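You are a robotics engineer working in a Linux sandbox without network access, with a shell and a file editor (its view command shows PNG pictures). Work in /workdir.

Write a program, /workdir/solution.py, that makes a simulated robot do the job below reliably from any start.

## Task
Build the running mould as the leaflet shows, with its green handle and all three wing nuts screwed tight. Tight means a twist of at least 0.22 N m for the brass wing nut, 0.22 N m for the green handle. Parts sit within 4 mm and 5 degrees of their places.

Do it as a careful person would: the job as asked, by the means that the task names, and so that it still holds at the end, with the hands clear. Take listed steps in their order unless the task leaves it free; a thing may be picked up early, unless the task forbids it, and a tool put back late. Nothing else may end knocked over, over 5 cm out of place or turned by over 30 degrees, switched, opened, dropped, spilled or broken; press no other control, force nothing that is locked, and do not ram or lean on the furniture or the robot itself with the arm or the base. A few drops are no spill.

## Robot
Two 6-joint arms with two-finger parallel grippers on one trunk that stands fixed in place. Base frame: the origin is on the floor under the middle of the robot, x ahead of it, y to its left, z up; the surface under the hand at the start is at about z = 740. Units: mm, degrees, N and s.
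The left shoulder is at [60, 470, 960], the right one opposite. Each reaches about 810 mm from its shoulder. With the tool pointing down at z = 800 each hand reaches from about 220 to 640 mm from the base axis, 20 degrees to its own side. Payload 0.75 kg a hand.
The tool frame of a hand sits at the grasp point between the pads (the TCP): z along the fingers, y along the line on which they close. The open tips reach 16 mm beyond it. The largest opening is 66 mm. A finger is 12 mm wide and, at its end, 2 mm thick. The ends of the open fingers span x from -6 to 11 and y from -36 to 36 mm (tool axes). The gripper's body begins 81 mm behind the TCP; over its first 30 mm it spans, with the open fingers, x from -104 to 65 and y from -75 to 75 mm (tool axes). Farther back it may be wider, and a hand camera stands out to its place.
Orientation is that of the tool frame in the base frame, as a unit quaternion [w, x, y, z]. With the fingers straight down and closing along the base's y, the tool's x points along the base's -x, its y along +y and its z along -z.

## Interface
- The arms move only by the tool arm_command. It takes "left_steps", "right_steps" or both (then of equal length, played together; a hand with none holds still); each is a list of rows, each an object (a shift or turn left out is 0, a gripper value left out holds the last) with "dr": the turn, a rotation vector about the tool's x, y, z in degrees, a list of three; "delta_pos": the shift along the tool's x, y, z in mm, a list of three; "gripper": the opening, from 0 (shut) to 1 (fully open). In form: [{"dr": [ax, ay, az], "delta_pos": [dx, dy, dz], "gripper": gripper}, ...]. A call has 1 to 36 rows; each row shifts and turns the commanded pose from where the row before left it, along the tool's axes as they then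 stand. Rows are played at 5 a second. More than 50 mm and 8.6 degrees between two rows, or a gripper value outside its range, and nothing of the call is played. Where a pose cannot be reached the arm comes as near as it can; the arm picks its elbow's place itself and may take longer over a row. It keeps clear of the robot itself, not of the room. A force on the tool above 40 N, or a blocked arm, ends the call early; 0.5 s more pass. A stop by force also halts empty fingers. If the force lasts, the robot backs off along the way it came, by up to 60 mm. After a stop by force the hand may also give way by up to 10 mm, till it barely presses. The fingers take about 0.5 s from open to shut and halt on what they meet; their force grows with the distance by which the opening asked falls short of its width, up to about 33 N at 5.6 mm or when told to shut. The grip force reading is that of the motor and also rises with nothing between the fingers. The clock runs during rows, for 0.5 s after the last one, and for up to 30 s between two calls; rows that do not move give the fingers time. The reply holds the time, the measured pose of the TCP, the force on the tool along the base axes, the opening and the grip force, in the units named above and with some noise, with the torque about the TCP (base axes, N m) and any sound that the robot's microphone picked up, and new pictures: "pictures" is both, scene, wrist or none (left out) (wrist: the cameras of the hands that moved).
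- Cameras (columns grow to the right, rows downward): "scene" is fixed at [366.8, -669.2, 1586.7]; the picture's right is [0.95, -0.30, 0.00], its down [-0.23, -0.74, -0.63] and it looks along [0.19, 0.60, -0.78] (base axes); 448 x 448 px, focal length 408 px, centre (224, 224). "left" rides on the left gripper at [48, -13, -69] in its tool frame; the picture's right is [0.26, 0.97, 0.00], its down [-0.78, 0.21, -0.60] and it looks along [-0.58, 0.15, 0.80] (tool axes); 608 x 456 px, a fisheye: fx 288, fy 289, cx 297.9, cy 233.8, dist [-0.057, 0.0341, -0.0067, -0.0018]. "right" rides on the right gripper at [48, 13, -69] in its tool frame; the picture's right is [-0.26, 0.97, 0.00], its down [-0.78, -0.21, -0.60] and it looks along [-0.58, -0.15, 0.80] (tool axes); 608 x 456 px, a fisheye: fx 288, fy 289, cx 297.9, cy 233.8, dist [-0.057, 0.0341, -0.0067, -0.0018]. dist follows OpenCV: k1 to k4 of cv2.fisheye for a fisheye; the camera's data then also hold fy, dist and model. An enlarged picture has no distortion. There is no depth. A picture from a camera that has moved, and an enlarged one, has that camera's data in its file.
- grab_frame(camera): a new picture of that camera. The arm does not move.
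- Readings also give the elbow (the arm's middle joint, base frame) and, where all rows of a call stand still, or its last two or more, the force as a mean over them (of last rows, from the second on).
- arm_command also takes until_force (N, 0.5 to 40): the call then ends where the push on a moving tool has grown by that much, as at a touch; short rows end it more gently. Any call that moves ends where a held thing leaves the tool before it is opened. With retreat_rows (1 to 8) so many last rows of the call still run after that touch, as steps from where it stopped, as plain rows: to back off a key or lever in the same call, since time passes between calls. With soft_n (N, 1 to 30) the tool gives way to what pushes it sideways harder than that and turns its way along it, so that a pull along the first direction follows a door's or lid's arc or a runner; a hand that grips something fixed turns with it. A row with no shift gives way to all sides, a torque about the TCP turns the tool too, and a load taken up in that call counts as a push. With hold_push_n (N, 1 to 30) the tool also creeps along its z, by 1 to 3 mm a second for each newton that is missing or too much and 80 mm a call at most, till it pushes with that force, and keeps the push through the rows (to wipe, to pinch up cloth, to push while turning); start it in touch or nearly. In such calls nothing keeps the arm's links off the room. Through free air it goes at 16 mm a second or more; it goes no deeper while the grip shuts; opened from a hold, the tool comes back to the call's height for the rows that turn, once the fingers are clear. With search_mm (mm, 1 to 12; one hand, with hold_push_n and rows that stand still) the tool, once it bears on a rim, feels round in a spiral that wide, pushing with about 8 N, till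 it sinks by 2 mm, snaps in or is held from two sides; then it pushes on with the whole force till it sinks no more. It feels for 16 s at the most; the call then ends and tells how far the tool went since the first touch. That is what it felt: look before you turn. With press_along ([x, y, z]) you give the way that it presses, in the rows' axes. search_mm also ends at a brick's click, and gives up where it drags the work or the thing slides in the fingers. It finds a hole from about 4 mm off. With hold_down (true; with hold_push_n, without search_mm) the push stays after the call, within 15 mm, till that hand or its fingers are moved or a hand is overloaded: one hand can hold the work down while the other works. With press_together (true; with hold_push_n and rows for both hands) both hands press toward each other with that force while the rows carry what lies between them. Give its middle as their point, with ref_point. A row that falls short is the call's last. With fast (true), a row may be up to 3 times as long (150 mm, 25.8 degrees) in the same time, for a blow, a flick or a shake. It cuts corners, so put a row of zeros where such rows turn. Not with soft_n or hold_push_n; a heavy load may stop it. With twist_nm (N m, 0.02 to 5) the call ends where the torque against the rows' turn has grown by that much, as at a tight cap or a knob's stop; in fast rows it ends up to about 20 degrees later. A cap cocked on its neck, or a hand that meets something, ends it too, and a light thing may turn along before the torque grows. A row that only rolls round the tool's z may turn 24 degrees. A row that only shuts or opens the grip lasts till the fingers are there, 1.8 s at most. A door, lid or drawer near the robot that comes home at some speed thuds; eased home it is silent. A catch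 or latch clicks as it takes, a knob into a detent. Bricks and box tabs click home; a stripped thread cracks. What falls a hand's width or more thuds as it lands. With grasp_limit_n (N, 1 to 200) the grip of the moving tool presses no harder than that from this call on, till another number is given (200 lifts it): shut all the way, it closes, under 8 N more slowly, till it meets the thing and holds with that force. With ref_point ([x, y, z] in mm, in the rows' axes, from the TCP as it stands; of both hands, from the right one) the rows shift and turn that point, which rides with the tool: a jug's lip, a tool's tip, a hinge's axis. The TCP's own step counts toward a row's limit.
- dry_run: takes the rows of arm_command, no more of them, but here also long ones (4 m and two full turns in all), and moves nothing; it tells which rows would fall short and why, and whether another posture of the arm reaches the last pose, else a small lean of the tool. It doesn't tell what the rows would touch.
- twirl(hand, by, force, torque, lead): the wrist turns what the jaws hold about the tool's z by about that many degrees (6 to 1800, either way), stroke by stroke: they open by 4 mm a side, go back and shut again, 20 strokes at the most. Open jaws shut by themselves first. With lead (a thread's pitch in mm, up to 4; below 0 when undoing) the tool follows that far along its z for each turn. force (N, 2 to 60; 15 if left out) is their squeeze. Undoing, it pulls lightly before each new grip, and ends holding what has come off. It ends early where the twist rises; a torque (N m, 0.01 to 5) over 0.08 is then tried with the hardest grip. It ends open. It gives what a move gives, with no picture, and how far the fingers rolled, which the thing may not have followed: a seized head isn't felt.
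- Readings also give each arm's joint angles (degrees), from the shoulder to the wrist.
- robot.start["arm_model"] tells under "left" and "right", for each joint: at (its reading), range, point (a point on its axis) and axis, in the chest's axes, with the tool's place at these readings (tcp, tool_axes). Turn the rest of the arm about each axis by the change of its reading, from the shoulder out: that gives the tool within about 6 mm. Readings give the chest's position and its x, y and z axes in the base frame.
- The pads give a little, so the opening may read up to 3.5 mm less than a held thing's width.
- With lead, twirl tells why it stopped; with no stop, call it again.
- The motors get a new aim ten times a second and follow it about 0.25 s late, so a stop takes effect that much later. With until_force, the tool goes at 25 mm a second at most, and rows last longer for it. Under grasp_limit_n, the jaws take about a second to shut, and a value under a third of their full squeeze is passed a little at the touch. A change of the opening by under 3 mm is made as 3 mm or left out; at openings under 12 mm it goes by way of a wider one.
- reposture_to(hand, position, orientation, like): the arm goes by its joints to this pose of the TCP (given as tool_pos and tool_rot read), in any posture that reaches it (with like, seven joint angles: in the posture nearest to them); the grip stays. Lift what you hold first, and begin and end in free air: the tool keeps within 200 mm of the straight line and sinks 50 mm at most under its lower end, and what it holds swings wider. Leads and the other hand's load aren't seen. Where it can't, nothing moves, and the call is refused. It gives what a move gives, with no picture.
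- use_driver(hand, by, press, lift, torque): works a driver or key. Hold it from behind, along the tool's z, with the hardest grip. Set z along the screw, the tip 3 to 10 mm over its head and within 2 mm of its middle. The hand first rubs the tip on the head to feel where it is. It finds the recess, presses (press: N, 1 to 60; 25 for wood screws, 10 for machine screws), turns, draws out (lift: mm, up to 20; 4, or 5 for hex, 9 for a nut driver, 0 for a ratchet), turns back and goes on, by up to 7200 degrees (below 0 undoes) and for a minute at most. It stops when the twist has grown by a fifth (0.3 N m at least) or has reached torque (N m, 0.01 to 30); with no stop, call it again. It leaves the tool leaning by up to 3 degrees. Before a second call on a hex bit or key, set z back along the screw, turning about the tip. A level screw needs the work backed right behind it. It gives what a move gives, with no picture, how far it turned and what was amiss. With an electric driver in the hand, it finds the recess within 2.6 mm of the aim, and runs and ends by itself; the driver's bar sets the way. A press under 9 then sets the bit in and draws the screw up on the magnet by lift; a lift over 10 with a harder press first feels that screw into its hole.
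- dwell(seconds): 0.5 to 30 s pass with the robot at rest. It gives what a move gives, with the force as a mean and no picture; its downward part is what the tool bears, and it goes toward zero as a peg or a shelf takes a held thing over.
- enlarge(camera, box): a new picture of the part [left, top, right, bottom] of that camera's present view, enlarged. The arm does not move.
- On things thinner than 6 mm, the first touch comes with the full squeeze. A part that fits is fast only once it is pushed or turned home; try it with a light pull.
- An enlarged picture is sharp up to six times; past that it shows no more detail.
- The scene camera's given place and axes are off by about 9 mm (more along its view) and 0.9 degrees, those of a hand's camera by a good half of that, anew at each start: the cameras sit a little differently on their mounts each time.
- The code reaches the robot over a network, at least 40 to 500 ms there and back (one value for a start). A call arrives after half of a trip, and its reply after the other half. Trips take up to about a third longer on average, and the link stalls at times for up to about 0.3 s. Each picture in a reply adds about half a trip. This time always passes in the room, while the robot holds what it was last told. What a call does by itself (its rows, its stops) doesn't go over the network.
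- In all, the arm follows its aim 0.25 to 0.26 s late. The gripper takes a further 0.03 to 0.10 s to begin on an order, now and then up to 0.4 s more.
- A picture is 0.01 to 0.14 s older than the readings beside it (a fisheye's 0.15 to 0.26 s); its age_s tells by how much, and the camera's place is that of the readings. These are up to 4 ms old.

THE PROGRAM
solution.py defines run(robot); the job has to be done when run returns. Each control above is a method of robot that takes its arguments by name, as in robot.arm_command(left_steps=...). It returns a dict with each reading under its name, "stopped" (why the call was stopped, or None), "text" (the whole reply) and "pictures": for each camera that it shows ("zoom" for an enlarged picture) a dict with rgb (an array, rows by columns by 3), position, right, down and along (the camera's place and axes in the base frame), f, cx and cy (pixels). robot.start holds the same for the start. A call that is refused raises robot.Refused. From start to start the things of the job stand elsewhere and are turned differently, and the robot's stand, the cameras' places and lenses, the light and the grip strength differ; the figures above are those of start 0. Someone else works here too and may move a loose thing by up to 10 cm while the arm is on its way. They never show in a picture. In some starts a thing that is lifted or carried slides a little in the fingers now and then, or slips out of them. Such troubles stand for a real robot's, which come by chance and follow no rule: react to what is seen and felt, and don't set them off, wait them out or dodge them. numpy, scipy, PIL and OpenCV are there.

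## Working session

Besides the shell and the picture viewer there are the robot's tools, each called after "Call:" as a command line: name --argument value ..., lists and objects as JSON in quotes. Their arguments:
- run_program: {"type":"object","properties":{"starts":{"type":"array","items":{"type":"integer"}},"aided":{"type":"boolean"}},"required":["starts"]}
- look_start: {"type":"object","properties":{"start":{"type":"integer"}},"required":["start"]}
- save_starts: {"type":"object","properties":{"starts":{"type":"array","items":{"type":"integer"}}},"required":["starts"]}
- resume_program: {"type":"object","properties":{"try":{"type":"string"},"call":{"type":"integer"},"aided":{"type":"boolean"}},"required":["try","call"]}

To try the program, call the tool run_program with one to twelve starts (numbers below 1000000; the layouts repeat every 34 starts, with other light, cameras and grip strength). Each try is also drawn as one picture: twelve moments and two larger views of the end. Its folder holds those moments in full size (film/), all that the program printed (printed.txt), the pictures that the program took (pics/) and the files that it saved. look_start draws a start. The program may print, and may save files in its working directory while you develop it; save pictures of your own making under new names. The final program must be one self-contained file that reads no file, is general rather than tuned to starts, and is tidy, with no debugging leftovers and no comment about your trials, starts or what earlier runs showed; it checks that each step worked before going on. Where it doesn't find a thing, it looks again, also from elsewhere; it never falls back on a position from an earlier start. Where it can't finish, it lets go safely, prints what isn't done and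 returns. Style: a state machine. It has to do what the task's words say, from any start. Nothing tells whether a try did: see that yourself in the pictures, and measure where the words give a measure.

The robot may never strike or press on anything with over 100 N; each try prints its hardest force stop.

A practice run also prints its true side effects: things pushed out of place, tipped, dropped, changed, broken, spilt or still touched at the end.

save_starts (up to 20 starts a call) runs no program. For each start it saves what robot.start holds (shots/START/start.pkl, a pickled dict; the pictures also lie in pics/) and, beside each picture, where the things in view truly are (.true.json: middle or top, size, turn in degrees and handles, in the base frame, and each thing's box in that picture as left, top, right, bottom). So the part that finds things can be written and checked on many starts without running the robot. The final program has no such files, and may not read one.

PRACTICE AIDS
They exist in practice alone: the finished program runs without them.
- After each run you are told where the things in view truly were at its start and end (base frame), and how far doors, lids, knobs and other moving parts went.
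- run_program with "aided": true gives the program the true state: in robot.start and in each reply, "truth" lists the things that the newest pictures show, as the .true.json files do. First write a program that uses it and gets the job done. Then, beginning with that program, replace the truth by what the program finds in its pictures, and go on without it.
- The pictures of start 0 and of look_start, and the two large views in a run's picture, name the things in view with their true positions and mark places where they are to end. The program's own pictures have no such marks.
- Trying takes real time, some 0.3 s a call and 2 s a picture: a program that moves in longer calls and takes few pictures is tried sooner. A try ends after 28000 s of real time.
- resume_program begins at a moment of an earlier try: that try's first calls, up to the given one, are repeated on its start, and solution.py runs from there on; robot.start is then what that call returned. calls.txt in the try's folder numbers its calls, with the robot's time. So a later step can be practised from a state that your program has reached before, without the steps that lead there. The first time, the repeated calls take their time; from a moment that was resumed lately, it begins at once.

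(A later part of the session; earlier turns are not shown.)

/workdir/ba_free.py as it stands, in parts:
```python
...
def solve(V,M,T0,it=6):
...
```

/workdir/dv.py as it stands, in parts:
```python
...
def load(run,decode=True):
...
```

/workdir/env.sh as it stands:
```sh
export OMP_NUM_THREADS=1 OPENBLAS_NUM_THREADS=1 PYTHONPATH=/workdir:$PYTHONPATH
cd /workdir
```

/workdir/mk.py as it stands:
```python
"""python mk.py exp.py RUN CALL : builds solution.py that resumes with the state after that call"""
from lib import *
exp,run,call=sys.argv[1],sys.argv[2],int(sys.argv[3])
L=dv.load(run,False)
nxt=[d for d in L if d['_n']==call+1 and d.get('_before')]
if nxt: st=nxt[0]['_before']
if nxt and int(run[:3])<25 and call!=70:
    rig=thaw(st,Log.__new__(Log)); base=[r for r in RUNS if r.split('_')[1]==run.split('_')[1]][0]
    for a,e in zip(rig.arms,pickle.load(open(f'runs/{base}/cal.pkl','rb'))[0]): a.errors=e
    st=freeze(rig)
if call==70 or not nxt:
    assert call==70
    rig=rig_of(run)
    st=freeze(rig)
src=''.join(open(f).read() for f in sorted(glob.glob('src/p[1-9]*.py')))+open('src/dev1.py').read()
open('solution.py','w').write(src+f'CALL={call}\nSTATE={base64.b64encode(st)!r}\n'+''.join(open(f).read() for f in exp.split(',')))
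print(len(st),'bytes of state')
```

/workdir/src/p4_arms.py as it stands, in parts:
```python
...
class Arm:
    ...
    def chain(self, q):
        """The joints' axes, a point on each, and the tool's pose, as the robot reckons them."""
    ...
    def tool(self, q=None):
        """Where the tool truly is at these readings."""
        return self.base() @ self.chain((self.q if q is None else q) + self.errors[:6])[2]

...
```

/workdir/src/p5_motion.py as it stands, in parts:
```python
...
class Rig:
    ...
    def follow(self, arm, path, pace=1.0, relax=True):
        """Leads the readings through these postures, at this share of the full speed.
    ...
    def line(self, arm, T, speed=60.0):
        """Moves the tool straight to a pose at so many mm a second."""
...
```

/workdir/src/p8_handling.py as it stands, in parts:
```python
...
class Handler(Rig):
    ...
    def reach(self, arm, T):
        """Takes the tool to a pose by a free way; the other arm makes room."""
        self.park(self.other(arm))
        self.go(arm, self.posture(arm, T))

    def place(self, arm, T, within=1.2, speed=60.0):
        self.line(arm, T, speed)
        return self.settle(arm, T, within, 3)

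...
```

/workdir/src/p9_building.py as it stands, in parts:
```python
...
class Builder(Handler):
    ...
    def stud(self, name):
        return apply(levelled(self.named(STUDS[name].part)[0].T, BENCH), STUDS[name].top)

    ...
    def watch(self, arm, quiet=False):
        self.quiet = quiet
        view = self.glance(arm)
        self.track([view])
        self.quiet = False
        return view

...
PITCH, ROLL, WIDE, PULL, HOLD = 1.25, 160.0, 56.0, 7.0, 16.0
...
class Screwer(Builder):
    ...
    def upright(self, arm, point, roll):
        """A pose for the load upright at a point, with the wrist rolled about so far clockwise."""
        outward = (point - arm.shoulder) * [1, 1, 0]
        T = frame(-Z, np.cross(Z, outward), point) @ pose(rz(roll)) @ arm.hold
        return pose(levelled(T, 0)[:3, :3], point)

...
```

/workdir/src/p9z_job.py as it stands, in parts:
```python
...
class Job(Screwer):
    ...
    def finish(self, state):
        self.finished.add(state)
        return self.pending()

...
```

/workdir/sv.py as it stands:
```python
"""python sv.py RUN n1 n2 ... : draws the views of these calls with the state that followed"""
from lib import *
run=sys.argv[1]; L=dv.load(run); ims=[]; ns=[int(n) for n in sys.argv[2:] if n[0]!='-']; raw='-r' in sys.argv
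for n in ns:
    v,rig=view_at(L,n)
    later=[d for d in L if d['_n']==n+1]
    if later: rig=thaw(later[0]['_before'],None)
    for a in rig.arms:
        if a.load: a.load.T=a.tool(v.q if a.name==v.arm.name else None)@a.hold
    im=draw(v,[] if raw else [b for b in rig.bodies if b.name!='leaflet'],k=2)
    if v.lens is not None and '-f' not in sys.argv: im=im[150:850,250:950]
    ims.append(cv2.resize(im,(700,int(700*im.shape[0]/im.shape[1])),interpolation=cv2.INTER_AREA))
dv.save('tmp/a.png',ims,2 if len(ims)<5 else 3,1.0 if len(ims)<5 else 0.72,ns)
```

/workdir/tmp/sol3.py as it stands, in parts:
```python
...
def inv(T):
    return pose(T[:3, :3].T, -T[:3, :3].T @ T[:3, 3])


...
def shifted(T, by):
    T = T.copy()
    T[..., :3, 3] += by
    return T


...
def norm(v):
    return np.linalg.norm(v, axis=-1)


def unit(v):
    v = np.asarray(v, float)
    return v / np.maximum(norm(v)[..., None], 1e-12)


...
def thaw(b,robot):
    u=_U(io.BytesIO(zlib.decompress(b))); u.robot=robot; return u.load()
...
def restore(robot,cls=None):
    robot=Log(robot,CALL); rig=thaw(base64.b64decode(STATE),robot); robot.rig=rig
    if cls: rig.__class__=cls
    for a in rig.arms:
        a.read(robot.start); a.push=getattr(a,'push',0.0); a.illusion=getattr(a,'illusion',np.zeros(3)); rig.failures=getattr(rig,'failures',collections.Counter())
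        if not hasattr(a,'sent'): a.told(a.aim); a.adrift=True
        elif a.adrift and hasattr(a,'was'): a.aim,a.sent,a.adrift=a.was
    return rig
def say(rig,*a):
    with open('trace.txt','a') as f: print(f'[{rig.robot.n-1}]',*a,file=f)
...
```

```bash
. /workdir/env.sh; cd /workdir; grep -vE 'feed|inspect' runs/041_start3/trace.txt | cut -c1-150 | awk '/twist/{printf "%s/%s ",$3,$4; t=1; next} {if(t)print ""; t=0; print}' | grep -v 'track 0.[6-9]' 
```

```text
[384] == HANDLE
[384] handle rG(347,-84|t1)
[411] thread -1.56 -2.64 158.29 34.10
[415] sight handle 0.78 height -3.08 yaw -96.47 [ 0.44 -0.12 -0.2  -0.46]
[420] stroke -156.39 316.00 0.05 34.30
[425] sight handle 0.75 height -3.83 yaw -51.31 [ 0.5  -0.35  0.15  1.17]
[428] stroke -155.26 314.86 0.14 34.10
[433] sight handle 0.72 height -5.16 yaw -6.03 [ 0.44 -0.31 -0.05  0.13]
[437] stroke -156.68 297.71 0.09 34.30
[442] sight handle 0.82 height -6.09 yaw 58.10 [-0.24 -0.01 -0.11  1.84]
[463] pressing [ 0.49 -0.31  0.31] 57.02
[465] sight handle 0.83 height -6.24 yaw 56.05 [ 0.08 -0.02 -0.1  -2.05]
[468] sight handle 0.83 height -6.00 yaw 55.87 [-0.17 -0.06  0.15 -0.18]
9.13/0.14 19.33/0.14 29.10/0.14 39.92/0.12 49.56/0.13 59.23/0.13 69.84/0.09 79.42/0.16 89.41/0.14 99.34/0.12 109.55/0.11 119.61/0.10 129.73/0.10 139.74/0.08 
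[484] stroke 21.38 139.74 0.08 34.30
[489] sight handle 0.77 height -6.39 yaw -81.14 [-0.23 -0.21  0.11  2.73]
9.36/0.12 19.38/0.11 29.33/0.12 39.13/0.16 49.40/0.14 58.90/0.15 69.30/0.22 79.17/0.38 82.66/0.47 86.55/0.62 90.38/0.66 
[503] stroke 16.65 90.38 0.66 34.30
[507] sight handle 0.81 height -6.77 yaw -168.74 [ 0.05  0.22 -0.13  2.78]
[517] == LOW_BRACE
[517] brace rS(556,-265|t0) rG(417,-40|t0)
[522] confirm brace 0.91 [ 0.23  0.06  0.   -0.03  0.03  0.05]
[525] confirm brace 0.89 [-0.18 -0.03 -0.01 -0.05  0.05  0.03]
[533] brace rG(417,-40|t1)
[610] == HIGH_BRACE
[610] brace rS(590,-456|t0) rG(398,-148|t0)
[614] confirm brace 0.89 [ 0.48  0.13 -0.01 -0.03  0.01  0.13]
[619] confirm brace 0.80 [ 0.5  -0.5  -0.02 -0.04  0.02  0.05]
[624] brace rG(398,-148|t2)
[680] == LOW_NUT
[680] nut rS(365,-370|t45) rD(380,-360|t45) rD(380,-360|t0) rG(357,28|t0)
[684] confirm nut 0.80 [-0.17  0.33 -0.23  0.62  0.59  0.43]
[690] confirm nut 0.70 [ 0.29  0.61 -0.04 -0.06 -0.29  0.13]
[697] nut rD(380,-360|t45) rD(380,-360|t0) rG(357,28|t0)
[707] confirm nut 0.64 [-0.57 -0.21 -0.19 -0.6   1.68  0.08]
[707] nut rS(379,-360|t2) rG(357,28|t0)
[711] confirm nut 0.68 [ 0.28  0.36 -0.18  1.21 -2.06  0.25]
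[715] confirm nut 0.67 [ 0.08  0.24 -0.11 -0.2  -0.32 -0.2 ]
[721] nut rG(357,28|t0)
[745] thread -1.46 -2.70 158.04 39.60
[747] Setback screw_on:2498>run_down:2270>clasp:2248>hover:2221>reach:1795>park:1791>go:993>route:987 : no free way for the right arm
[747] == RECOVER
[818] == LOW_NUT
[822] sight nut 0.82 height -2.96 yaw -90.74 [ 0.1   0.28 -0.22 -0.02]
[825] sight nut 0.84 height -2.84 yaw -90.65 [0.11 0.12 0.12 0.1 ]
[829] stroke 134.01 293.70 0.08 38.20
[834] sight nut 0.78 height -3.68 yaw -24.16 [ 0.18 -0.16  0.    0.19]
[838] stroke 20.88 180.27 0.08 39.10
[843] sight nut 0.80 height -4.40 yaw 155.45 [ 0.25 -0.1  -0.02 -0.12]
[847] stroke 20.22 179.93 0.08 39.10
[852] sight nut 0.78 height -5.02 yaw -24.57 [ 0.21 -0.07  0.06 -0.09]
[855] stroke 20.24 179.91 0.11 38.60
[860] sight nut 0.78 height -5.49 yaw 155.52 [ 0.32 -0.14  0.06 -0.01]
[865] stroke 20.58 179.97 0.08 39.60
[870] sight nut 0.77 height -6.31 yaw -24.71 [ 0.22 -0.12 -0.02 -0.26]
[876] stroke 20.14 179.91 0.09 39.40
[881] sight nut 0.80 height -6.98 yaw 155.50 [ 0.13 -0.11 -0.1   0.12]
[885] stroke 20.10 126.67 -0.16 39.40
[897] pressing [1.19 0.75 0.53] 18.64
[899] sight nut 0.80 height -7.31 yaw 28.90 [0.01 0.21 0.01 0.07]
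[902] sight nut 0.77 height -7.21 yaw 28.85 [-0.05  0.17  0.13 -0.05]
9.68/0.06 19.71/0.06 29.77/0.05 39.55/0.17 49.26/0.38 52.95/0.49 57.16/0.46 60.75/0.56 64.69/0.69 
[913] stroke 153.69 64.69 0.69 21.40
[917] sight nut 0.73 height -7.31 yaw 3.00 [ 0.01  0.31 -0.09 38.84]
[920] == HIGH_NUT
[920] nut rS(379,-519|t1) rG(319,-185|t0)
[925] confirm nut 0.69 [ 1.08 -0.47 -0.16  0.48 -1.98  0.58]
[928] confirm nut 0.64 [ 0.33 -0.27 -0.05 -0.66 -0.3  -0.24]
[934] nut rG(319,-185|t1)
[962] thread -1.01 -2.39 158.32 39.60
[966] sight nut 0.80 height -2.21 yaw -102.31 [ 0.14  0.04 -0.03 -0.31]
[971] stroke -20.82 180.12 0.16 39.60
[976] sight nut 0.76 height -2.93 yaw 77.82 [ 0.22  0.03 -0.14  0.25]
[982] stroke -20.40 179.61 0.15 39.60
[987] sight nut 0.79 height -3.69 yaw -101.64 [ 0.2   0.01 -0.05  0.14]
[991] stroke -20.40 179.91 0.17 39.60
[996] sight nut 0.75 height -4.15 yaw 78.40 [ 0.19  0.05  0.06 -0.05]
[1000] stroke -20.38 179.69 0.16 39.60
[1005] sight nut 0.79 height -4.98 yaw -101.38 [ 0.23  0.04 -0.06 -0.09]
[1011] stroke -20.07 179.18 0.11 39.60
[1016] sight nut 0.79 height -5.43 yaw 78.86 [ 0.24  0.    0.03 -0.57]
[1020] stroke -20.39 179.74 0.15 39.60
[1025] sight nut 0.79 height -6.01 yaw -100.88 [ 0.22 -0.01  0.11 -0.  ]
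[1029] stroke -20.59 179.99 0.16 39.60
[1034] sight nut 0.78 height -6.73 yaw 79.24 [ 0.27  0.15 -0.12  0.11]
[1037] stroke -20.30 68.30 -0.14 39.60
[1050] pressing [-1.94 -1.7   0.46] 31.72
[1052] sight nut 0.72 height -6.66 yaw 11.11 [ 0.   -0.08  0.25  0.18]
[1055] sight nut 0.73 height -6.51 yaw 11.07 [ 0.01 -0.02  0.12 -0.04]
9.18/0.13 19.52/0.08 29.73/0.07 39.71/0.19 49.46/0.31 52.73/0.45 56.73/0.56 60.33/0.67 
[1066] stroke -32.10 60.33 0.67 22.80
[1070] sight nut 0.80 height -6.84 yaw -8.79 [ 0.15  0.12 -0.27 40.47]
[1073] == STOCK_NUT
[1073] nut rS(497,-568|t11) rD(495,-568|t0) rD(495,-568|t45) rD(500,-560|t45) rD(500,-560|t0) rG(474,-102|t0)
[1078] confirm nut 0.66 [ 0.47 -0.23  0.11 -0.19  1.81 -0.73]
[1081] confirm nut 0.68 [-0.2  -0.31 -0.05 -0.17  3.57 -0.08]
[1089] nut rD(495,-568|t3) rD(495,-568|t45) rD(500,-560|t45) rD(500,-560|t0) rG(474,-102|t0)
[1098] confirm nut 0.51 [ 2.24 -1.61  0.52 -2.43  0.61  0.92]
[1098] nut rS(497,-570|t47) rD(500,-560|t45) rD(500,-560|t0) rG(474,-102|t0)
[1102] confirm nut 0.42 [-2.1  -0.02 -1.53  5.67  4.11 -3.99]
[1106] confirm nut 0.41 [ 0.58  0.28  0.02  6.99  2.   -2.14]
[1112] Lost screw_on:2497>bring:1959>pick:1869>take:1845 : the nut was not gripped as meant: the fingers closed to 0 mm
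[1112] == RECOVER
[1192] in place? 0.13 [ 0.09 -0.55  3.66]
[1192] doubt nut 0.07 0.47 [  9.55  -8.04   1.28 -19.33  -0.43 -15.39]
[1192] == STOCK_NUT
[1192] nut rS(505,-578|t9) rD(540,-570|t0) rD(540,-570|t45) rD(500,-560|t45) rD(500,-560|t0) rG(473,-104|t0)
[1196] confirm nut 0.55 [ 1.63  0.   -0.24  0.64 -4.76  4.85]
[1201] confirm nut 0.48 [ 0.67  0.21  0.33 -2.46 -5.94  3.44]
[1207] nut rD(540,-570|t5) rD(540,-570|t45) rD(500,-560|t45) rD(500,-560|t0) rG(473,-104|t0)
[1217] confirm nut 0.44 [ 6.    0.61  0.89 -3.94  0.21  4.67]
[1217] nut rS(546,-569|t49) rD(540,-560|t45) rD(540,-560|t0) rG(473,-104|t0)
[1221] confirm nut 0.49 [-1.78 -0.18 -1.77  3.29  9.79  3.4 ]
[1224] confirm nut 0.73 [-0.11 -0.84 -0.24 -0.66  6.34 -4.42]
[1228] Lost screw_on:2497>bring:1959>pick:1868 : the nut could not be reached: the fingers met something
[1228] == RECOVER
[1309] in place? 0.10 [ 0.66 -0.37  2.87]
[1309] == STOCK_NUT
[1309] nut rS(544,-569|t17) rA(413,-51|t36) lA(413,-51|t56) lD(300,40|t0) rD(300,40|t0) rG(473,-104|t0)
[1313] confirm nut 0.69 [ 0.33  0.21  0.21 -1.56 -0.4  -1.17]
[1316] confirm nut 0.61 [-0.03 -0.   -0.56  1.03 -0.24 -0.6 ]
[1324] nut rA(413,-51|t34) lA(413,-51|t56) lD(300,40|t0) rD(300,40|t0) rG(473,-104|t0)
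[1335] taker sees 0.79 [ 1.4  -0.92 -1.74  0.9   2.78  0.83]
[1341] taker sees 0.79 [-0.04  0.94  0.14  0.76  0.04 -0.07]
[1350] nut lD(300,40|t1) rD(300,40|t0) rG(473,-104|t0)
[1364] confirm nut 0.73 [-1.37 -0.54 -0.41 -0.47 -0.55 -0.33]
[1364] nut rS(299,39|t1) rG(473,-104|t0)
[1369] confirm nut 0.74 [ 0.54 -0.26 -0.29  1.28 -0.33  0.59]
[1372] confirm nut 0.75 [ 0.06  0.13  0.02 -0.32  0.44  0.06]
[1380] nut rG(473,-104|t0)
[1401] Lost screw_on:2497>start_thread:2190 : the nut was left on its stud: the right arm cannot reach [ 475. -110.  858.]
[1401] == GIVE_UP
```

View /workdir/runs/041_start3/film.png

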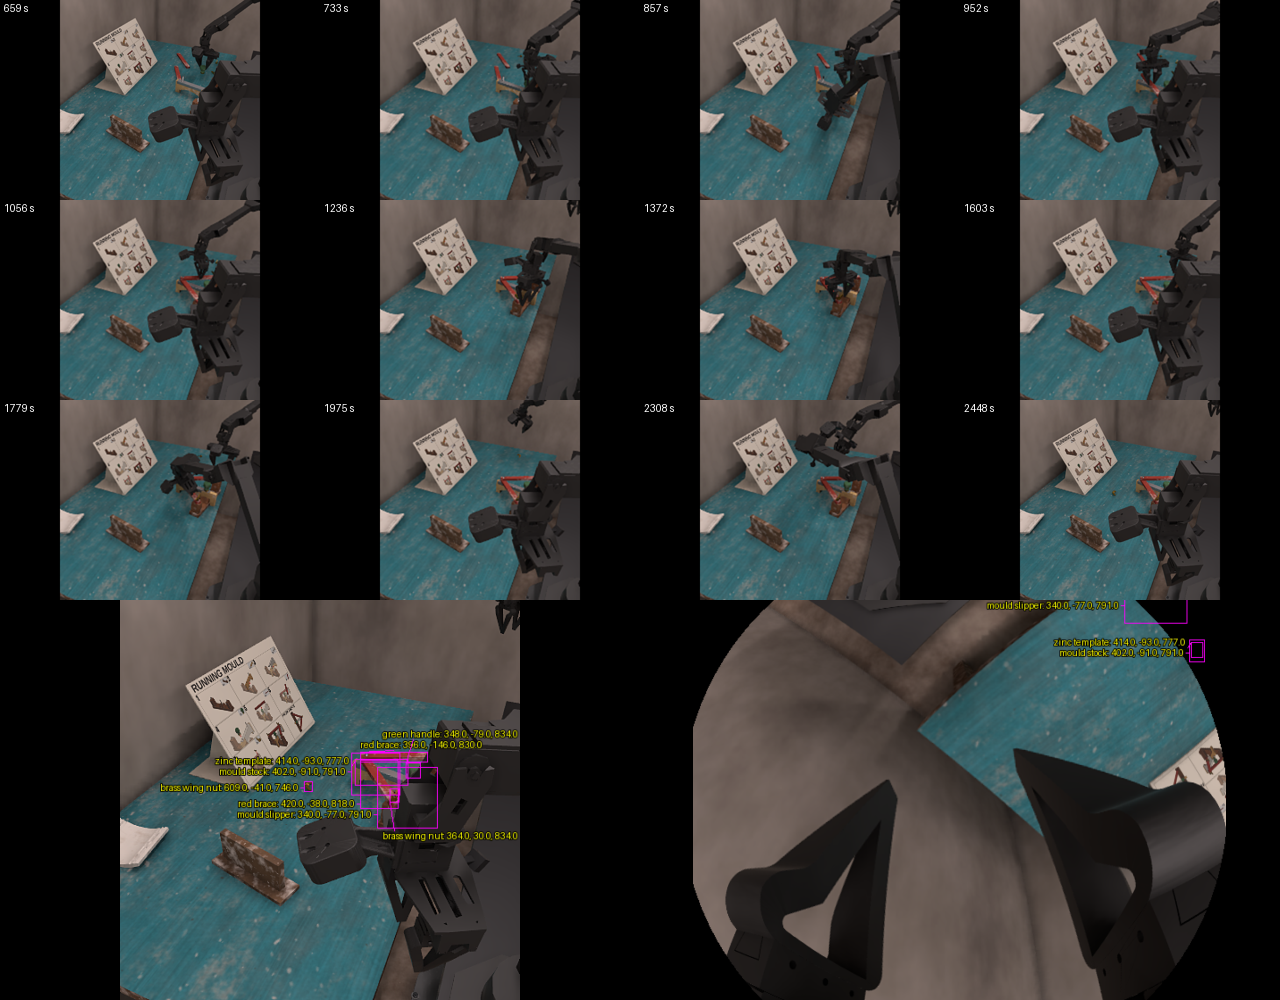

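```bash
. /workdir/env.sh; cd /workdir; sed -n '/^\[1380\]/,$p' runs/041_start3/trace.txt | cut -c1-150; grep -E 'stock yaw' runs/041_start3/trace.txt | awk '{print $1,$NF}' | sed -n '1,32p' | tr '\n' ' '; timeout 200 python sv.py 041_start3 1081 1089 1098 1102 1106 1224
```

```text
[1380] inspect nut 0.75 [-0.48  0.15 -0.36  0.16 -0.48  0.63] 39.10 [0. 0. 0.]
[1380] nut rG(473,-104|t0)
[1384] inspect nut 0.80 [ 0.25  0.11 -0.48  0.07 -0.17  0.13] 39.10 [0. 0. 0.]
[1384] track 0.80 559 [-0.69 -0.58  0.01  0.18] stock yaw -0.02
[1389] inspect nut 0.77 [ 0.31 -0.04 -0.21  0.34  0.67  0.29] 39.10 [0. 0. 0.]
[1389] track 0.76 540 [-0.22 -0.27 -0.06  0.03] stock yaw 0.04
[1392] feed [ 0.4 -0.6  3.8] tip 125.8
[1395] feed [-0.4  1.6  2.2] tip 125.8
[1398] feed [-5.2  6.3  2.3] tip 121.9
[1401] feed [ 5.4  6.6 -6.4] tip 115.6
[1401] Lost screw_on:2497>start_thread:2190 : the nut was left on its stud: the right arm cannot reach [ 475. -110.  858.]
[1401] == GIVE_UP
[387] -0.37 [391] -0.37 [411] 0.08 [415] 0.08 [425] 0.08 [433] 0.08 [442] 0.83 [447] 0.98 [450] 0.46 [453] 0.21 [465] 0.13 [468] 0.14 [489] 0.05 [507] 0.05 [517] -0.04 [536] -0.04 [540] -0.04 [555] -0.04 [567] -0.04 [610] -0.26 [627] -0.26 [631] -0.26 [680] -0.26 [725] -0.25 [728] -0.28 [745] -0.47 [822] -0.47 [825] -0.47 [834] -0.16 [843] -0.09 [852] -0.09 [860] -0.09 
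```

View /workdir/tmp/a.png

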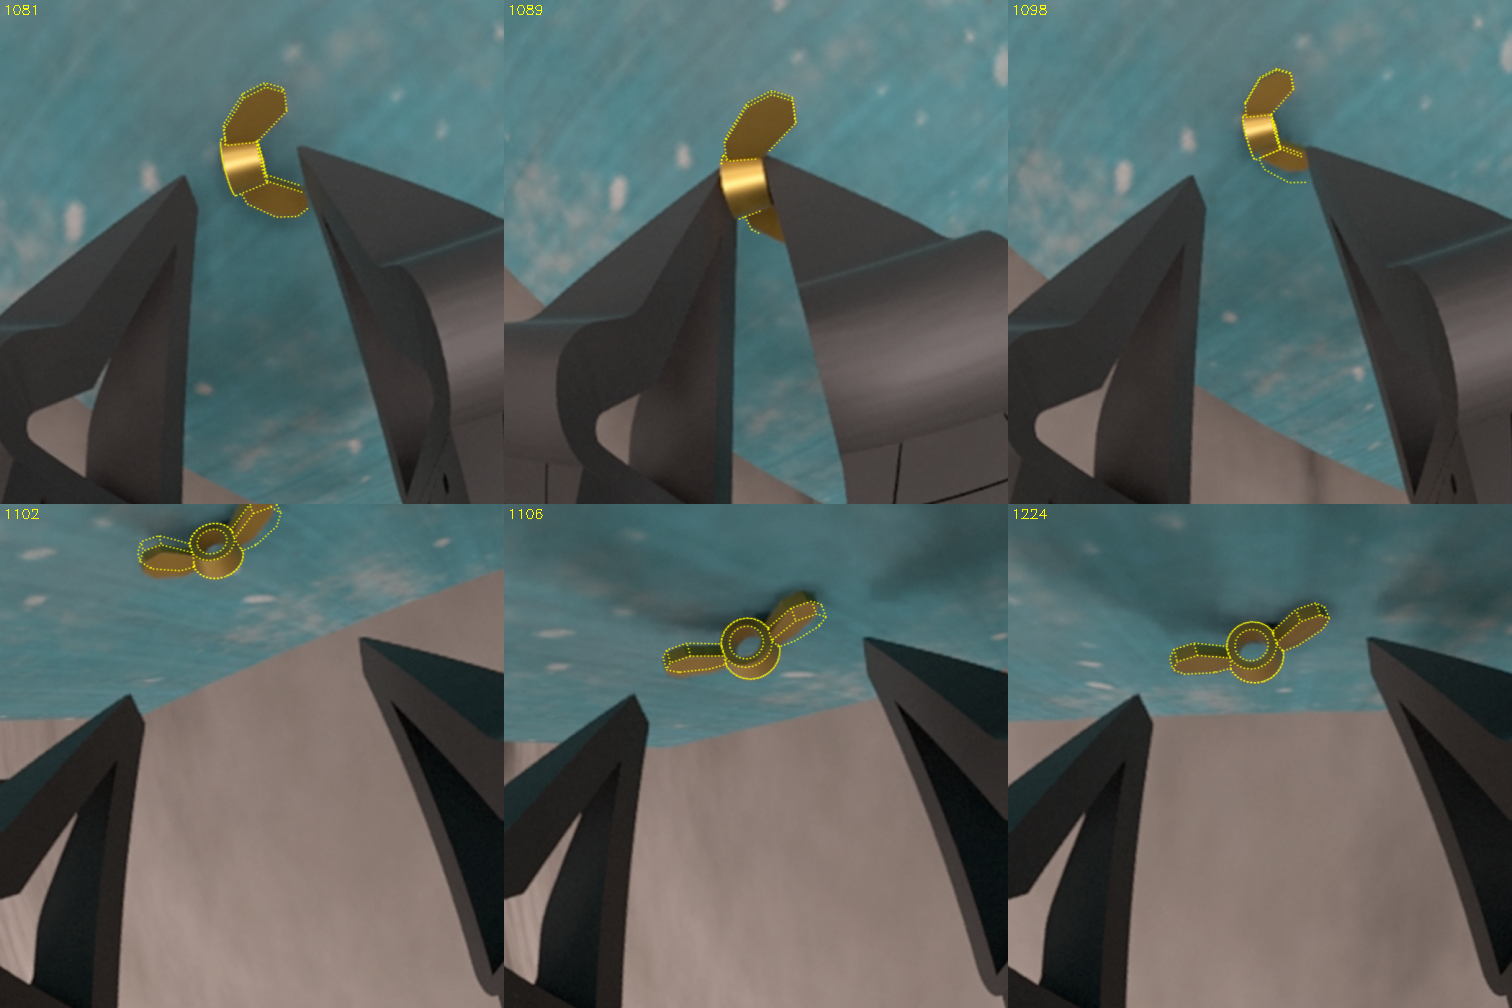

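```bash
. /workdir/env.sh; cd /workdir; timeout 200 python sv.py 041_start3 1389 1392 1395 1398 1401 735; python - <<'E'
from lib import *
L=dv.load('041_start3',False)
for d in L:
    if 1385<=d['_n']<=1405:
        t=[(x['centre'],x['yaw'],x.get('tilt')) for x in d.get('truth') or [] if 'nut' in x['name'] and x['centre'][0]>420]
        rig=thaw(d['_before'],None); a=rig.arms[1]
        if d['_name']!='grab_frame': print(d['_n'],d['right_tool_pos'],d['right_width'],d['right_force'],a.q[2].round(),t,d.get('stopped'))
E
```

```text
1385 [473.1, -108.2, 870.1] 39.1 [-2.0, -1.7, -2.0] 53.0 [([473.0, -107.0, 858.0], 110.0, 1)] None
1386 [473.4, -108.2, 869.0] 39.1 [-2.6, -1.9, -0.8] 56.0 [([473.0, -107.0, 857.0], 110.0, 1)] None
1387 [474.3, -107.2, 869.5] 39.1 [4.3, 4.0, 0.8] 56.0 [([474.0, -106.0, 857.0], 110.0, 1)] None
1388 [474.3, -107.2, 869.5] 39.1 [5.3, 3.7, -0.4] 56.0 [([474.0, -106.0, 857.0], 110.0, 1)] None
1390 [474.0, -106.8, 868.2] 39.1 [3.6, 2.3, 0.3] 56.0 [([474.0, -106.0, 856.0], 110.0, 1)] None
1391 [474.2, -106.7, 868.2] 39.1 [3.0, 2.8, -0.3] 55.0 [([474.0, -105.0, 856.0], 110.0, 1)] None
1393 [472.8, -107.8, 866.6] 39.1 [-5.9, -5.8, -1.5] 55.0 [([472.0, -107.0, 854.0], 111.0, 0)] None
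1394 [472.8, -107.7, 866.7] 39.1 [-6.0, -4.4, -1.3] 55.0 [([472.0, -107.0, 855.0], 111.0, 0)] None
1396 [473.1, -108.2, 865.1] 38.4 [-5.8, -5.2, -1.4] 55.0 [([472.0, -108.0, 854.0], 111.0, 9)] None
1397 [473.1, -108.2, 865.4] 38.4 [-5.8, -4.9, -1.2] 55.0 [([472.0, -108.0, 855.0], 111.0, 9)] None
1399 [476.3, -102.5, 861.0] 35.5 [4.8, 5.0, -0.2] 55.0 [([475.0, -103.0, 857.0], 108.0, 18)] None
1400 [476.2, -102.5, 860.9] 35.5 [5.2, 5.2, -1.0] 66.0 [([475.0, -103.0, 857.0], 108.0, 18)] None
1402 [476.1, -102.5, 860.8] 51.6 [1.5, 2.3, 0.0] 66.0 [([609.0, -41.0, 746.0], 110.0, 119)] None
1403 [475.8, -103.4, 895.3] 51.6 [-1.7, -2.2, -1.6] 66.0 [([609.0, -41.0, 746.0], 110.0, 121)] None
1404 [227.2, -565.8, 1068.1] 51.6 [2.8, -0.6, 1.8] 63.0 [([609.0, -41.0, 746.0], 110.0, 121)] None
1405 [227.1, -565.7, 1068.1] 51.6 [-0.5, 0.4, -0.2] 120.0 [([609.0, -41.0, 746.0], 110.0, 121)] NoneTraceback (most recent call last):
  File "/workdir/sv.py", line 5, in <module>
    v,rig=view_at(L,n)
          ~~~~~~~^^^^^
  File "/workdir/lib.py", line 32, in view_at
    d=[d for d in L if d['_n']==n][0]; rig=thaw(d['_before'],None); h=d['_kw']['camera']; arm=[a for a in rig.arms if a.name==h][0]
                                                                      ~~~~~~~~^^^^^^^^^^
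KeyError: 'camera'
```

View /workdir/tmp/a.png

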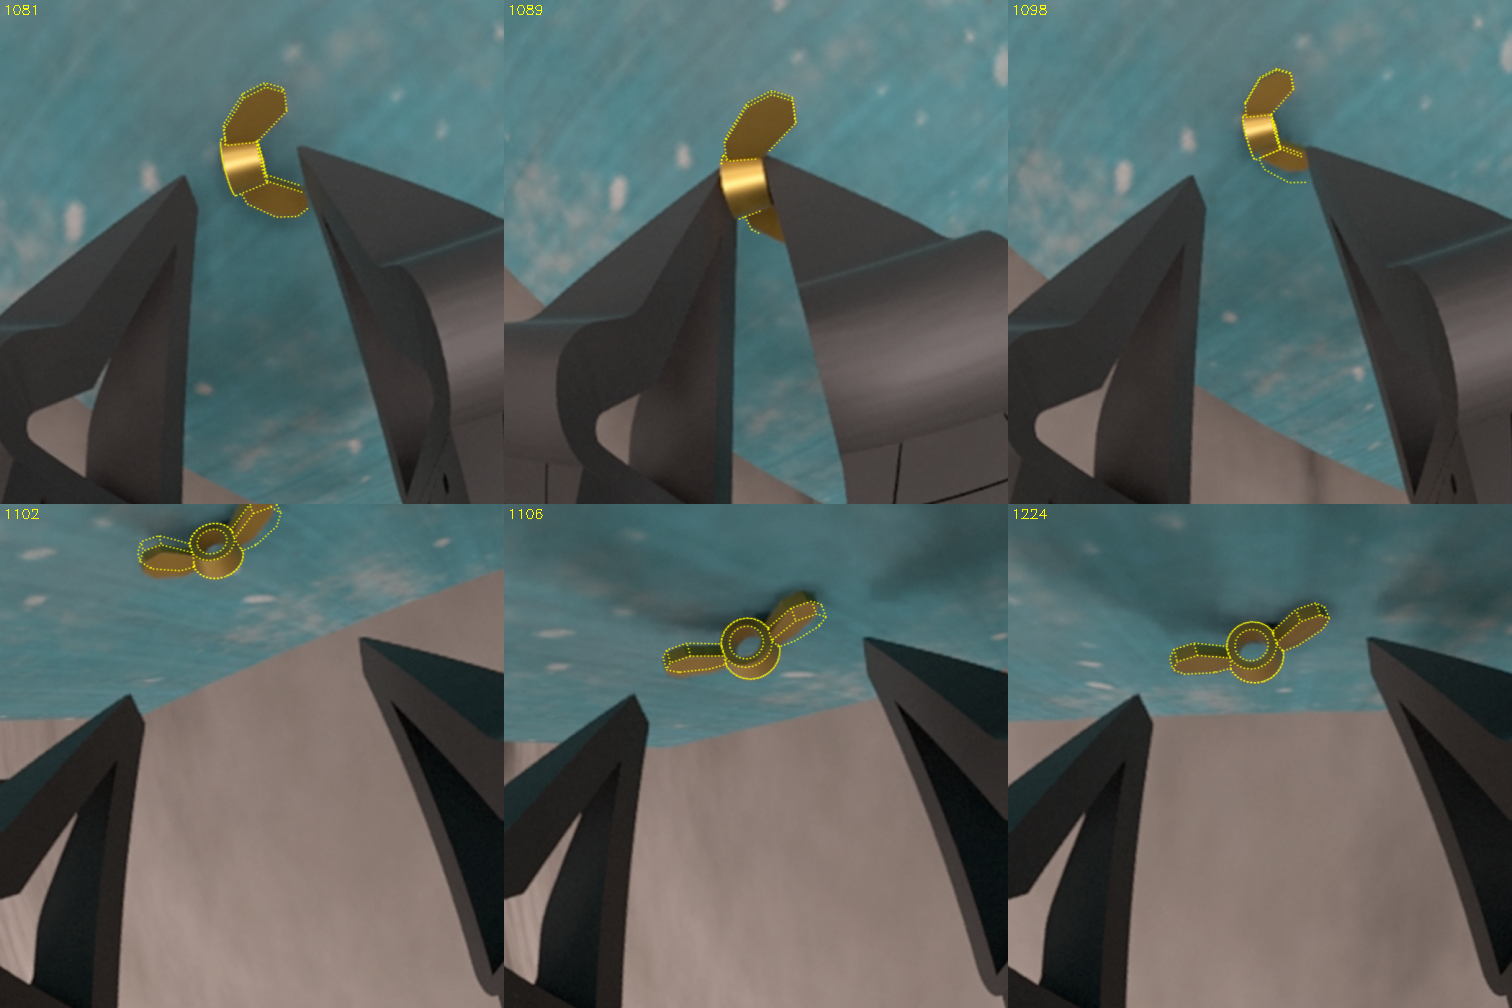

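```bash
. /workdir/env.sh; cd /workdir; timeout 200 python sv.py 041_start3 1392 1395 1398 1401
```

```text
(no output)
```

View /workdir/tmp/a.png

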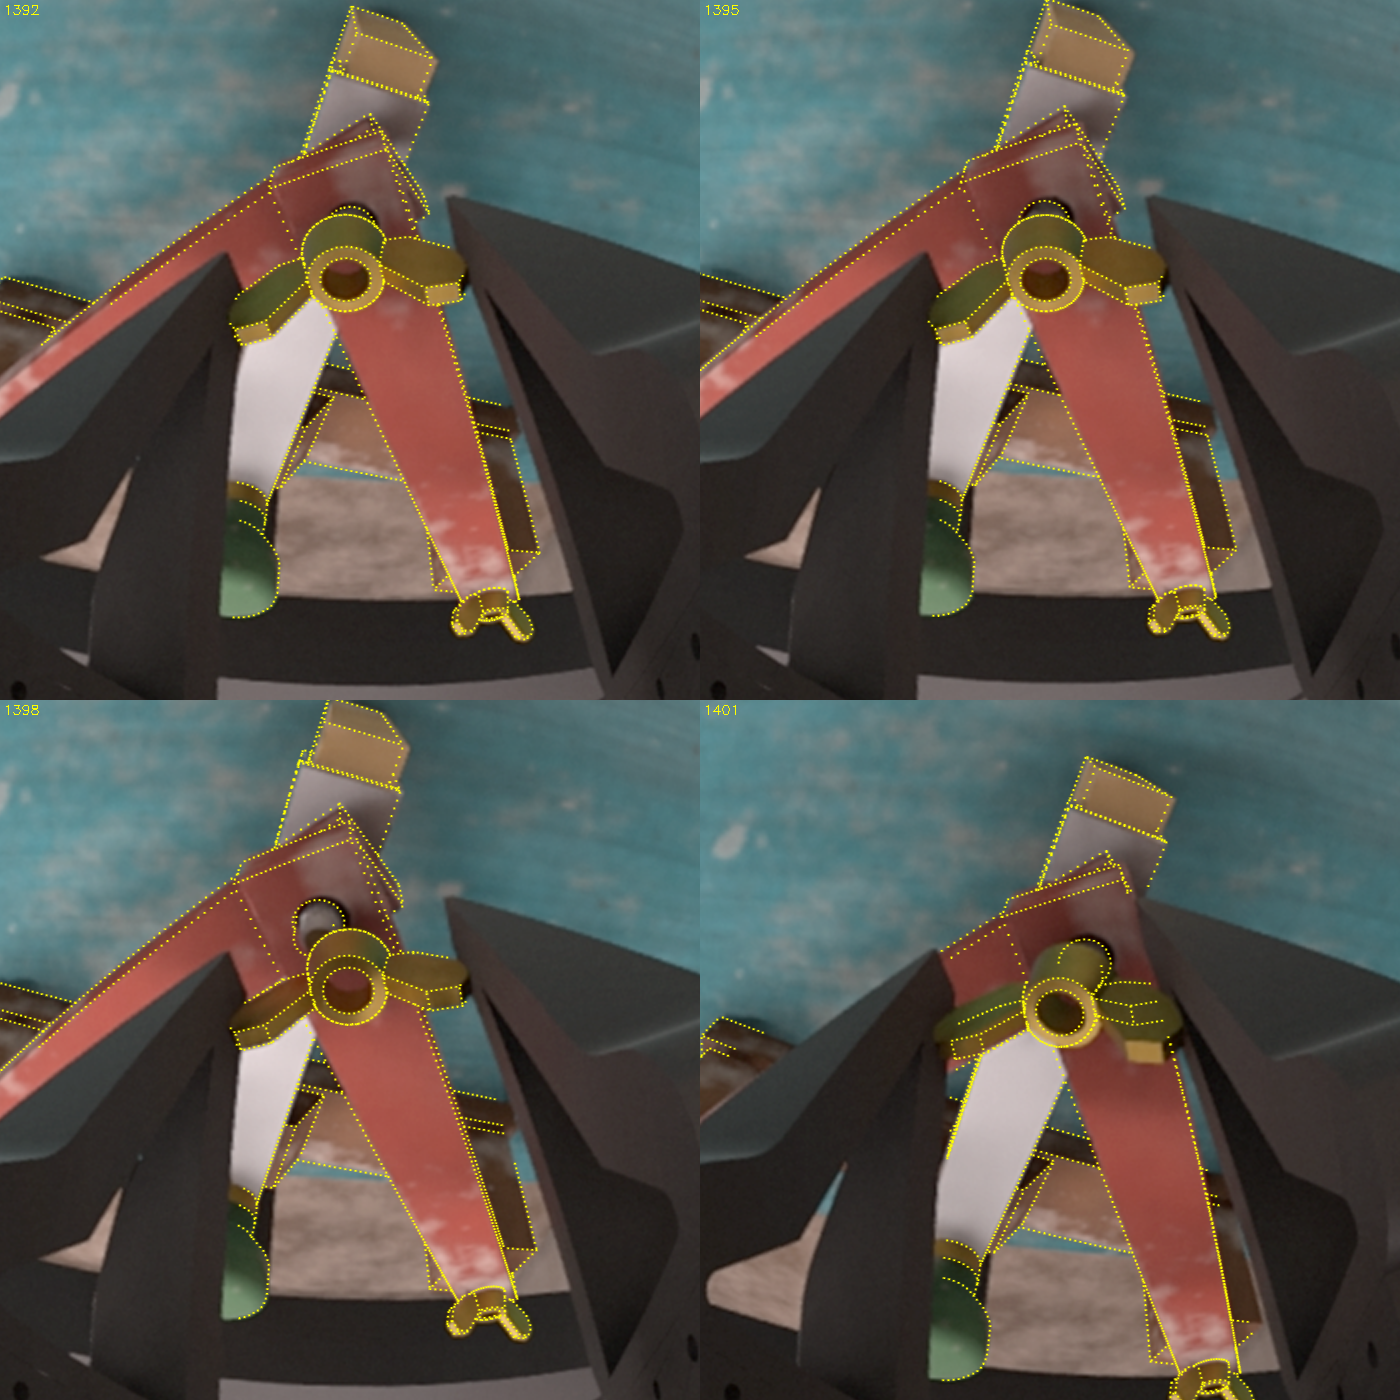

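```bash
. /workdir/env.sh; cd /workdir; python - <<'E'
from lib import *
L=dv.load('041_start3',False); D={d['_n']:d for d in L}
for n in (1390,1393,1396,1399):
    d=D[n]; print(n,[(x['name'][-7:],x['centre'],x['yaw'],x.get('tilt')) for x in d.get('truth') or [] if x['name'][-5:] in('stock','ipper','g nut')]); print(d['_kw']['right_steps'][:3],len(d['_kw']['right_steps']))
print(D[1396]['text'][-900:])
print(D[1396]['truth'][0])
E
sed -n '/^\[72[0-9]\]/,/^\[745\]/p;/^\[94[0-9]\]/,/^\[962\]/p' runs/041_start3/trace.txt | grep -E 'feed|thread' | cut -c1-100
```

```text
1390 [('slipper', [337.0, -76.0, 791.0], -102.0, 0), ('d stock', [400.0, -91.0, 791.0], -102.0, 0), ('ing nut', [314.0, -184.0, 846.0], -111.0, 0), ('ing nut', [361.0, 31.0, 834.0], -99.0, 0), ('ing nut', [474.0, -106.0, 856.0], 110.0, 1)]
[{'delta_pos': [-0.7, -1.9, 7.0], 'dr': [-0.4, -0.8, 0.03], 'gripper': 0.0}, {'delta_pos': [-0.1, -0.1, 0.7], 'dr': [-0.11, -0.21, -0.02], 'gripper': 0.0}, {'delta_pos': [-0.1, -0.0, 0.4], 'dr': [-0.07, -0.13, -0.01], 'gripper': 0.0}] 7
1393 [('slipper', [337.0, -76.0, 791.0], -102.0, 0), ('d stock', [400.0, -91.0, 791.0], -102.0, 0), ('ing nut', [314.0, -184.0, 846.0], -111.0, 0), ('ing nut', [361.0, 31.0, 834.0], -99.0, 0), ('ing nut', [472.0, -107.0, 854.0], 111.0, 0)]
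[{'delta_pos': [0.6, 0.9, 6.9], 'dr': [-0.23, -0.56, -0.17], 'gripper': 0.0}, {'delta_pos': [-0.0, -0.0, 0.0], 'dr': [0.0, -0.0, -0.0], 'gripper': 0.0}, {'delta_pos': [-0.0, -0.0, 0.0], 'dr': [0.0, -0.0, -0.0], 'gripper': 0.0}] 4
1396 [('slipper', [338.0, -75.0, 791.0], -101.0, 0), ('d stock', [400.0, -88.0, 791.0], -101.0, 0), ('ing nut', [316.0, -183.0, 846.0], -110.0, 0), ('ing nut', [359.0, 33.0, 834.0], -98.0, 0), ('ing nut', [472.0, -108.0, 854.0], 111.0, 9)]
[{'delta_pos': [-2.1, 1.3, 11.1], 'dr': [-0.29, -0.86, 0.31], 'gripper': 0.0}, {'delta_pos': [-0.0, 0.0, 0.0], 'dr': [0.0, 0.0, 0.0], 'gripper': 0.0}, {'delta_pos': [-0.0, 0.0, 0.0], 'dr': [0.0, 0.0, 0.0], 'gripper': 0.0}] 4
1399 [('slipper', [340.0, -77.0, 791.0], -103.0, 0), ('d stock', [402.0, -91.0, 791.0], -103.0, 0), ('ing nut', [316.0, -184.0, 846.0], -111.0, 0), ('ing nut', [364.0, 30.0, 834.0], -99.0, 0), ('ing nut', [475.0, -103.0, 857.0], 108.0, 18)]
[{'delta_pos': [-1.7, -1.6, -6.2], 'dr': [-0.06, 0.93, 0.1], 'gripper': 0.0}, {'delta_pos': [0.5, -0.3, 0.5], 'dr': [0.01, 0.73, 0.01], 'gripper': 0.0}, {'delta_pos': [0.4, -0.4, 0.4], 'dr': [0.02, 0.73, 0.01], 'gripper': 0.0}] 17
t: 2423.3
left_tool_pos: [226.8, 566.1, 1068.2]
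left_tool_rot: [0.043, -0.256, 0.966, 0.01]
left_force: [0.8, -0.1, 0.3]
left_wrist_torque: [0.02, -0.02, 0.03]
left_width: 58.3
left_grip_force: 0.0
left_joint angles: [-30.1, -35.1, 0.0, 119.9, 0.1, 90.2, -0.4]
left_elbow: [-46.9, 408.1, 1240.0]
right_tool_pos: [473.1, -108.2, 865.1]
right_tool_rot: [-0.002, 0.982, 0.187, -0.01]
right_force: [-5.8, -5.2, -1.4]
right_wrist_torque: [0.0, -0.03, 0.02]
right_width: 38.4
right_grip_force: 29.7
right_joint angles: [40.9, 46.3, 0.0, 55.0, 0.8, 79.5, -160.9]
right_elbow: [254.9, -301.0, 1124.1]
right joints allow a turn about the tool's z of: [330.0, -10.0]
chest position: [-0.0, 0.0, 959.9]
chest axes: [[1.0, 0.0, 0.0], [0.0, 1.0, 0.0], [0.0, 0.0, 1.0]]
{'name': 'mould slipper', 'centre': [338.0, -75.0, 791.0], 'size': [260.0, 50.0, 103.0], 'yaw': -101.0, 'tilt': 0, 'foot_top_z': [740.0, 843.0]}
[731] feed [-0.6  1.   2.8] tip 126.9
[734] feed [-0.2  0.2 -1.2] tip 126.6
[737] feed [-0.2  0.1 -1.4] tip 126.4
[740] feed [-0.1  0.3 -1.5] tip 126.1
[945] feed [ 1.2 -0.9  4.3] tip -126.8
[948] feed [ 0.7 -0.6  1.2] tip -126.7
[951] feed [-0.3  0.2 -0.7] tip 126.8
[954] feed [-0.3  0.3 -0.9] tip 126.4
[957] feed [-0.3  0.3 -1. ] tip 126.2
```

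```bash
. /workdir/env.sh; cd /workdir; cat > src/x9.py <<'E'
def run(robot):
    rig=restore(robot,Job); arm=rig.arms[1]; body=arm.load; foot=np.zeros((1,3)); stud='stock'
    def at(h,off=0): return rig.upright(arm,rig.stud(stud)+off+h*Z,-ROLL)
    def where(tag,off):
        rig.watch(arm,True); T=arm.tool()
        t=[(x['centre'],x['yaw'],x.get('tilt')) for x in rig.robot.last.get('truth') or [] if x['name'][-5:] in('stock','g nut') and x['centre'][2]>780]
        d=body.T[:3,3]-rig.stud(stud)
        say(rig,tag,np.r_[d@T[:3,0],d@T[:3,1],d[2]],'tip %.1f'%np.degrees(np.arcsin(arm.hold[0,2])),arm.width,'stud',rig.stud(stud)[:2],t)
        return d
    rig.reach(arm,at(25)@inv(arm.hold)); rig.watch(arm)
    for ox,oy in [(0,0),(0,0.8),(0.8,0),(0,1.4),(0,-2.2),(1.4,0),(-1.4,0),(0,3),(2.2,0),(-2.2,0)]:
        off=(ox*arm.tool()[:3,0]+oy*arm.tool()[:3,1])*[1,1,0]
        say(rig,'=== offset',ox,oy)
        inward=unit((arm.shoulder-rig.stud(stud))*[1,1,0])
        rig.place(arm,at(4.5,off)@inv(arm.hold),1.0,30)
        for k in range(8):
            d=where('hover',off); miss=(d-off+inward*0.18*d[2])*[1,1,0]
            if norm(miss)<0.45: break
            axes,points,T=arm.chain(arm.q); p=(T@arm.hold)[:3,3]
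            J=np.radians(np.cross(axes,p-points)).T[:2,3:5]
            rig.follow(arm,[arm.q+np.r_[0,0,0,np.linalg.solve(J,-miss[:2]),0]],0.1)
        stalls=0
        for k in range(8):
            rig.follow(arm,[arm.q+[0,0.16,0,0,0,0]],0.1); before,d=d,where('down',off)
            stalls=stalls+1 if before[2]-d[2]<0.5 and d[2]<1 else 0
            if stalls==2 or d[2]<-3: break
        rig.line(arm,shifted(arm.tool(),6*Z),20); where('up',off)
        if abs(arm.hold[0,2])>0.25: break
    finish(rig)
E
python mk.py src/x9.py 041_start3 721; sed -n 1,75p src/p6_finding.py
```

```text
6071 bytes of state
# ---------------------------------------------------------------- finding things

WORK_AREA = np.array([[170.0, -680.0], [830.0, 680.0]])
LEAFLET_AREA = np.array([[600.0, -450.0], [1000.0, 450.0]])
ON_BENCH = slack([10, 10, 0.08], [0.15, 0.15, 15])
SLACKS = dict(template=slack([10, 10, 6], [8, 8, 15]), nut=slack([10, 10, 1], [4, 4, 15]), handle=slack([10, 10, 1], [4, 4, 15]))
LIES = dict(
    slipper=[(np.eye(3), 0)], rest=[(np.eye(3), 0)], leaflet=[(np.eye(3), 0)],
    stock=[(np.eye(3), 0), (ry(90), 0), (ry(-90), 0)],
    brace=[(np.eye(3), 0), (rx(90), 0)],
    nut=[(rx(90), -0.5), (np.eye(3), 0)],
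    handle=[(rx(77), 0), (np.eye(3), 0), (rx(180), 0)],
    template=[(ry(roll), 0) for roll in (-69, 90, 180, -25, 0, 25, 55, 125, -45, -90, -125)]
    + [(rx(pitch), 0) for pitch in (-13, -7, 7, 13)] + [(np.eye(3), 12), (ry(-75), 8), (ry(-59), 0)])


def ramp(value, low, high):
    return np.clip((value - low) / (high - low), 0, 1)


def colours(view):
    """For each kind of thing, how much each pixel looks like it; the bench's colour is the measure."""
    if 'colours' not in view.cache:
        light = np.log(cv2.GaussianBlur(view.rgb.astype(np.float32), (0, 0), 0.7) + 6)
        bench = bench_pixels(view)[1]
        red, green, blue = np.moveaxis(light - (np.median(light[bench], 0) if bench.sum() > 2000 else np.log([66, 108, 115])), 2, 0)
        warm, yellow = (red - green).astype(np.float32), (green - blue).astype(np.float32)
        brace = ramp(warm - yellow, 0.6, 0.76)
        stock = ramp(yellow - warm, -0.48, -0.38) * ramp(yellow, 0.18, 0.28) * ramp(warm, 0.45, 0.6) * ramp(green, -0.7, -0.4)
        wood = ramp(warm, 0.55, 0.65) * ramp(yellow, 0.08, 0.16) * (1 - brace) * (1 - 0.7 * stock)
        nut = ramp(yellow - 0.5 * warm, 0.02, 0.2) * ramp(warm, 0.25, 0.45)
        found = dict(
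            brace=brace, stock=stock, slipper=wood, rest=wood, nut=nut,
            handle=ramp(yellow, 0.15, 0.27) * ramp(warm, 0.5, 0.35),
            template=np.maximum(ramp(warm, 0.3, 0.48), ramp(warm - green, 0.4, 0.6)) * ramp(yellow, 0.17, 0.1)
            * ramp(warm, 0.72, 0.6) * ramp(green, -0.9, -0.6),
            leaflet=ramp(warm, 0.35, 0.5) * ramp(green, 0, 0.3),
            bench=ramp(warm, 0.45, 0.25) * ramp(yellow, 0.2, 0.1) * ramp(warm - green, 0.6, 0.4))
        view.cache['colours'] = {name: (255 * image).astype(np.uint8) for name, image in found.items()}
    return view.cache['colours']


def open_pixels(view, bodies):
    """Where a picture shows the room with neither the robot nor these bodies in the way."""
    pixels = np.moveaxis(np.mgrid[2:view.size[1]:4, 2:view.size[0]:4][::-1], 0, 2) - 0.5
    ends = view.centre + 900 * view.rays(pixels).reshape(-1, 3)
    free = view.sees(ends, bodies).reshape(pixels.shape[:2]).astype(np.uint8)
    return cv2.resize(cv2.erode(free, disc(3)), tuple(view.size), interpolation=cv2.INTER_NEAREST)


def bench_outline(views):
    """The corners of the bench top, as far as the views show it."""
    shown = sum(bench_map(view)[1] for view in views) > 1.5
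    shown = cv2.morphologyEx(shown.astype(np.uint8), cv2.MORPH_OPEN, disc(15))
    corners = cv2.convexHull(np.argwhere(shown).astype(np.int32))[:, 0] * MAP_STEP + MAP_CORNER
    return Shape().solid(np.vstack([np.insert(corners, 2, z, 1) for z in (0, 2000)])).done(500)


def colour_volume(views, name, corner, cells, step, known):
    """For each cell of a grid: the share of the views that show the thing's colour there, not the bench."""
    flat = (np.moveaxis(np.indices(cells[:2] + (1,)), 0, 3)[:, :, 0] * step + corner).astype(np.float32)
    shown, against = np.zeros((2,) + cells, np.float32)
    for view in views:
        evidence = np.dstack([colours(view)[name], colours(view)['bench']]) * open_pixels(view, known)[..., None]
        for level in range(cells[2]):
            points = flat[::2, ::2] + level * step * Z
            coarse = np.dstack([view.project(points), ramp(norm(points - view.centre), 800, 300) / 255]).astype(np.float32)
            fine = cv2.warpAffine(coarse, np.eye(2, 3) * 2, cells[1::-1], borderMode=cv2.BORDER_REPLICATE)
            seen = cv2.remap(evidence, fine[..., :2].copy(), None, cv2.INTER_LINEAR)
            shown[..., level] += fine[..., 2] * seen[..., 0]
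            against[..., level] += fine[..., 2] * seen[..., 1]
    return shown / (shown + 2 * against + 0.1 + 0.03 * len(views))


@functools.cache
```

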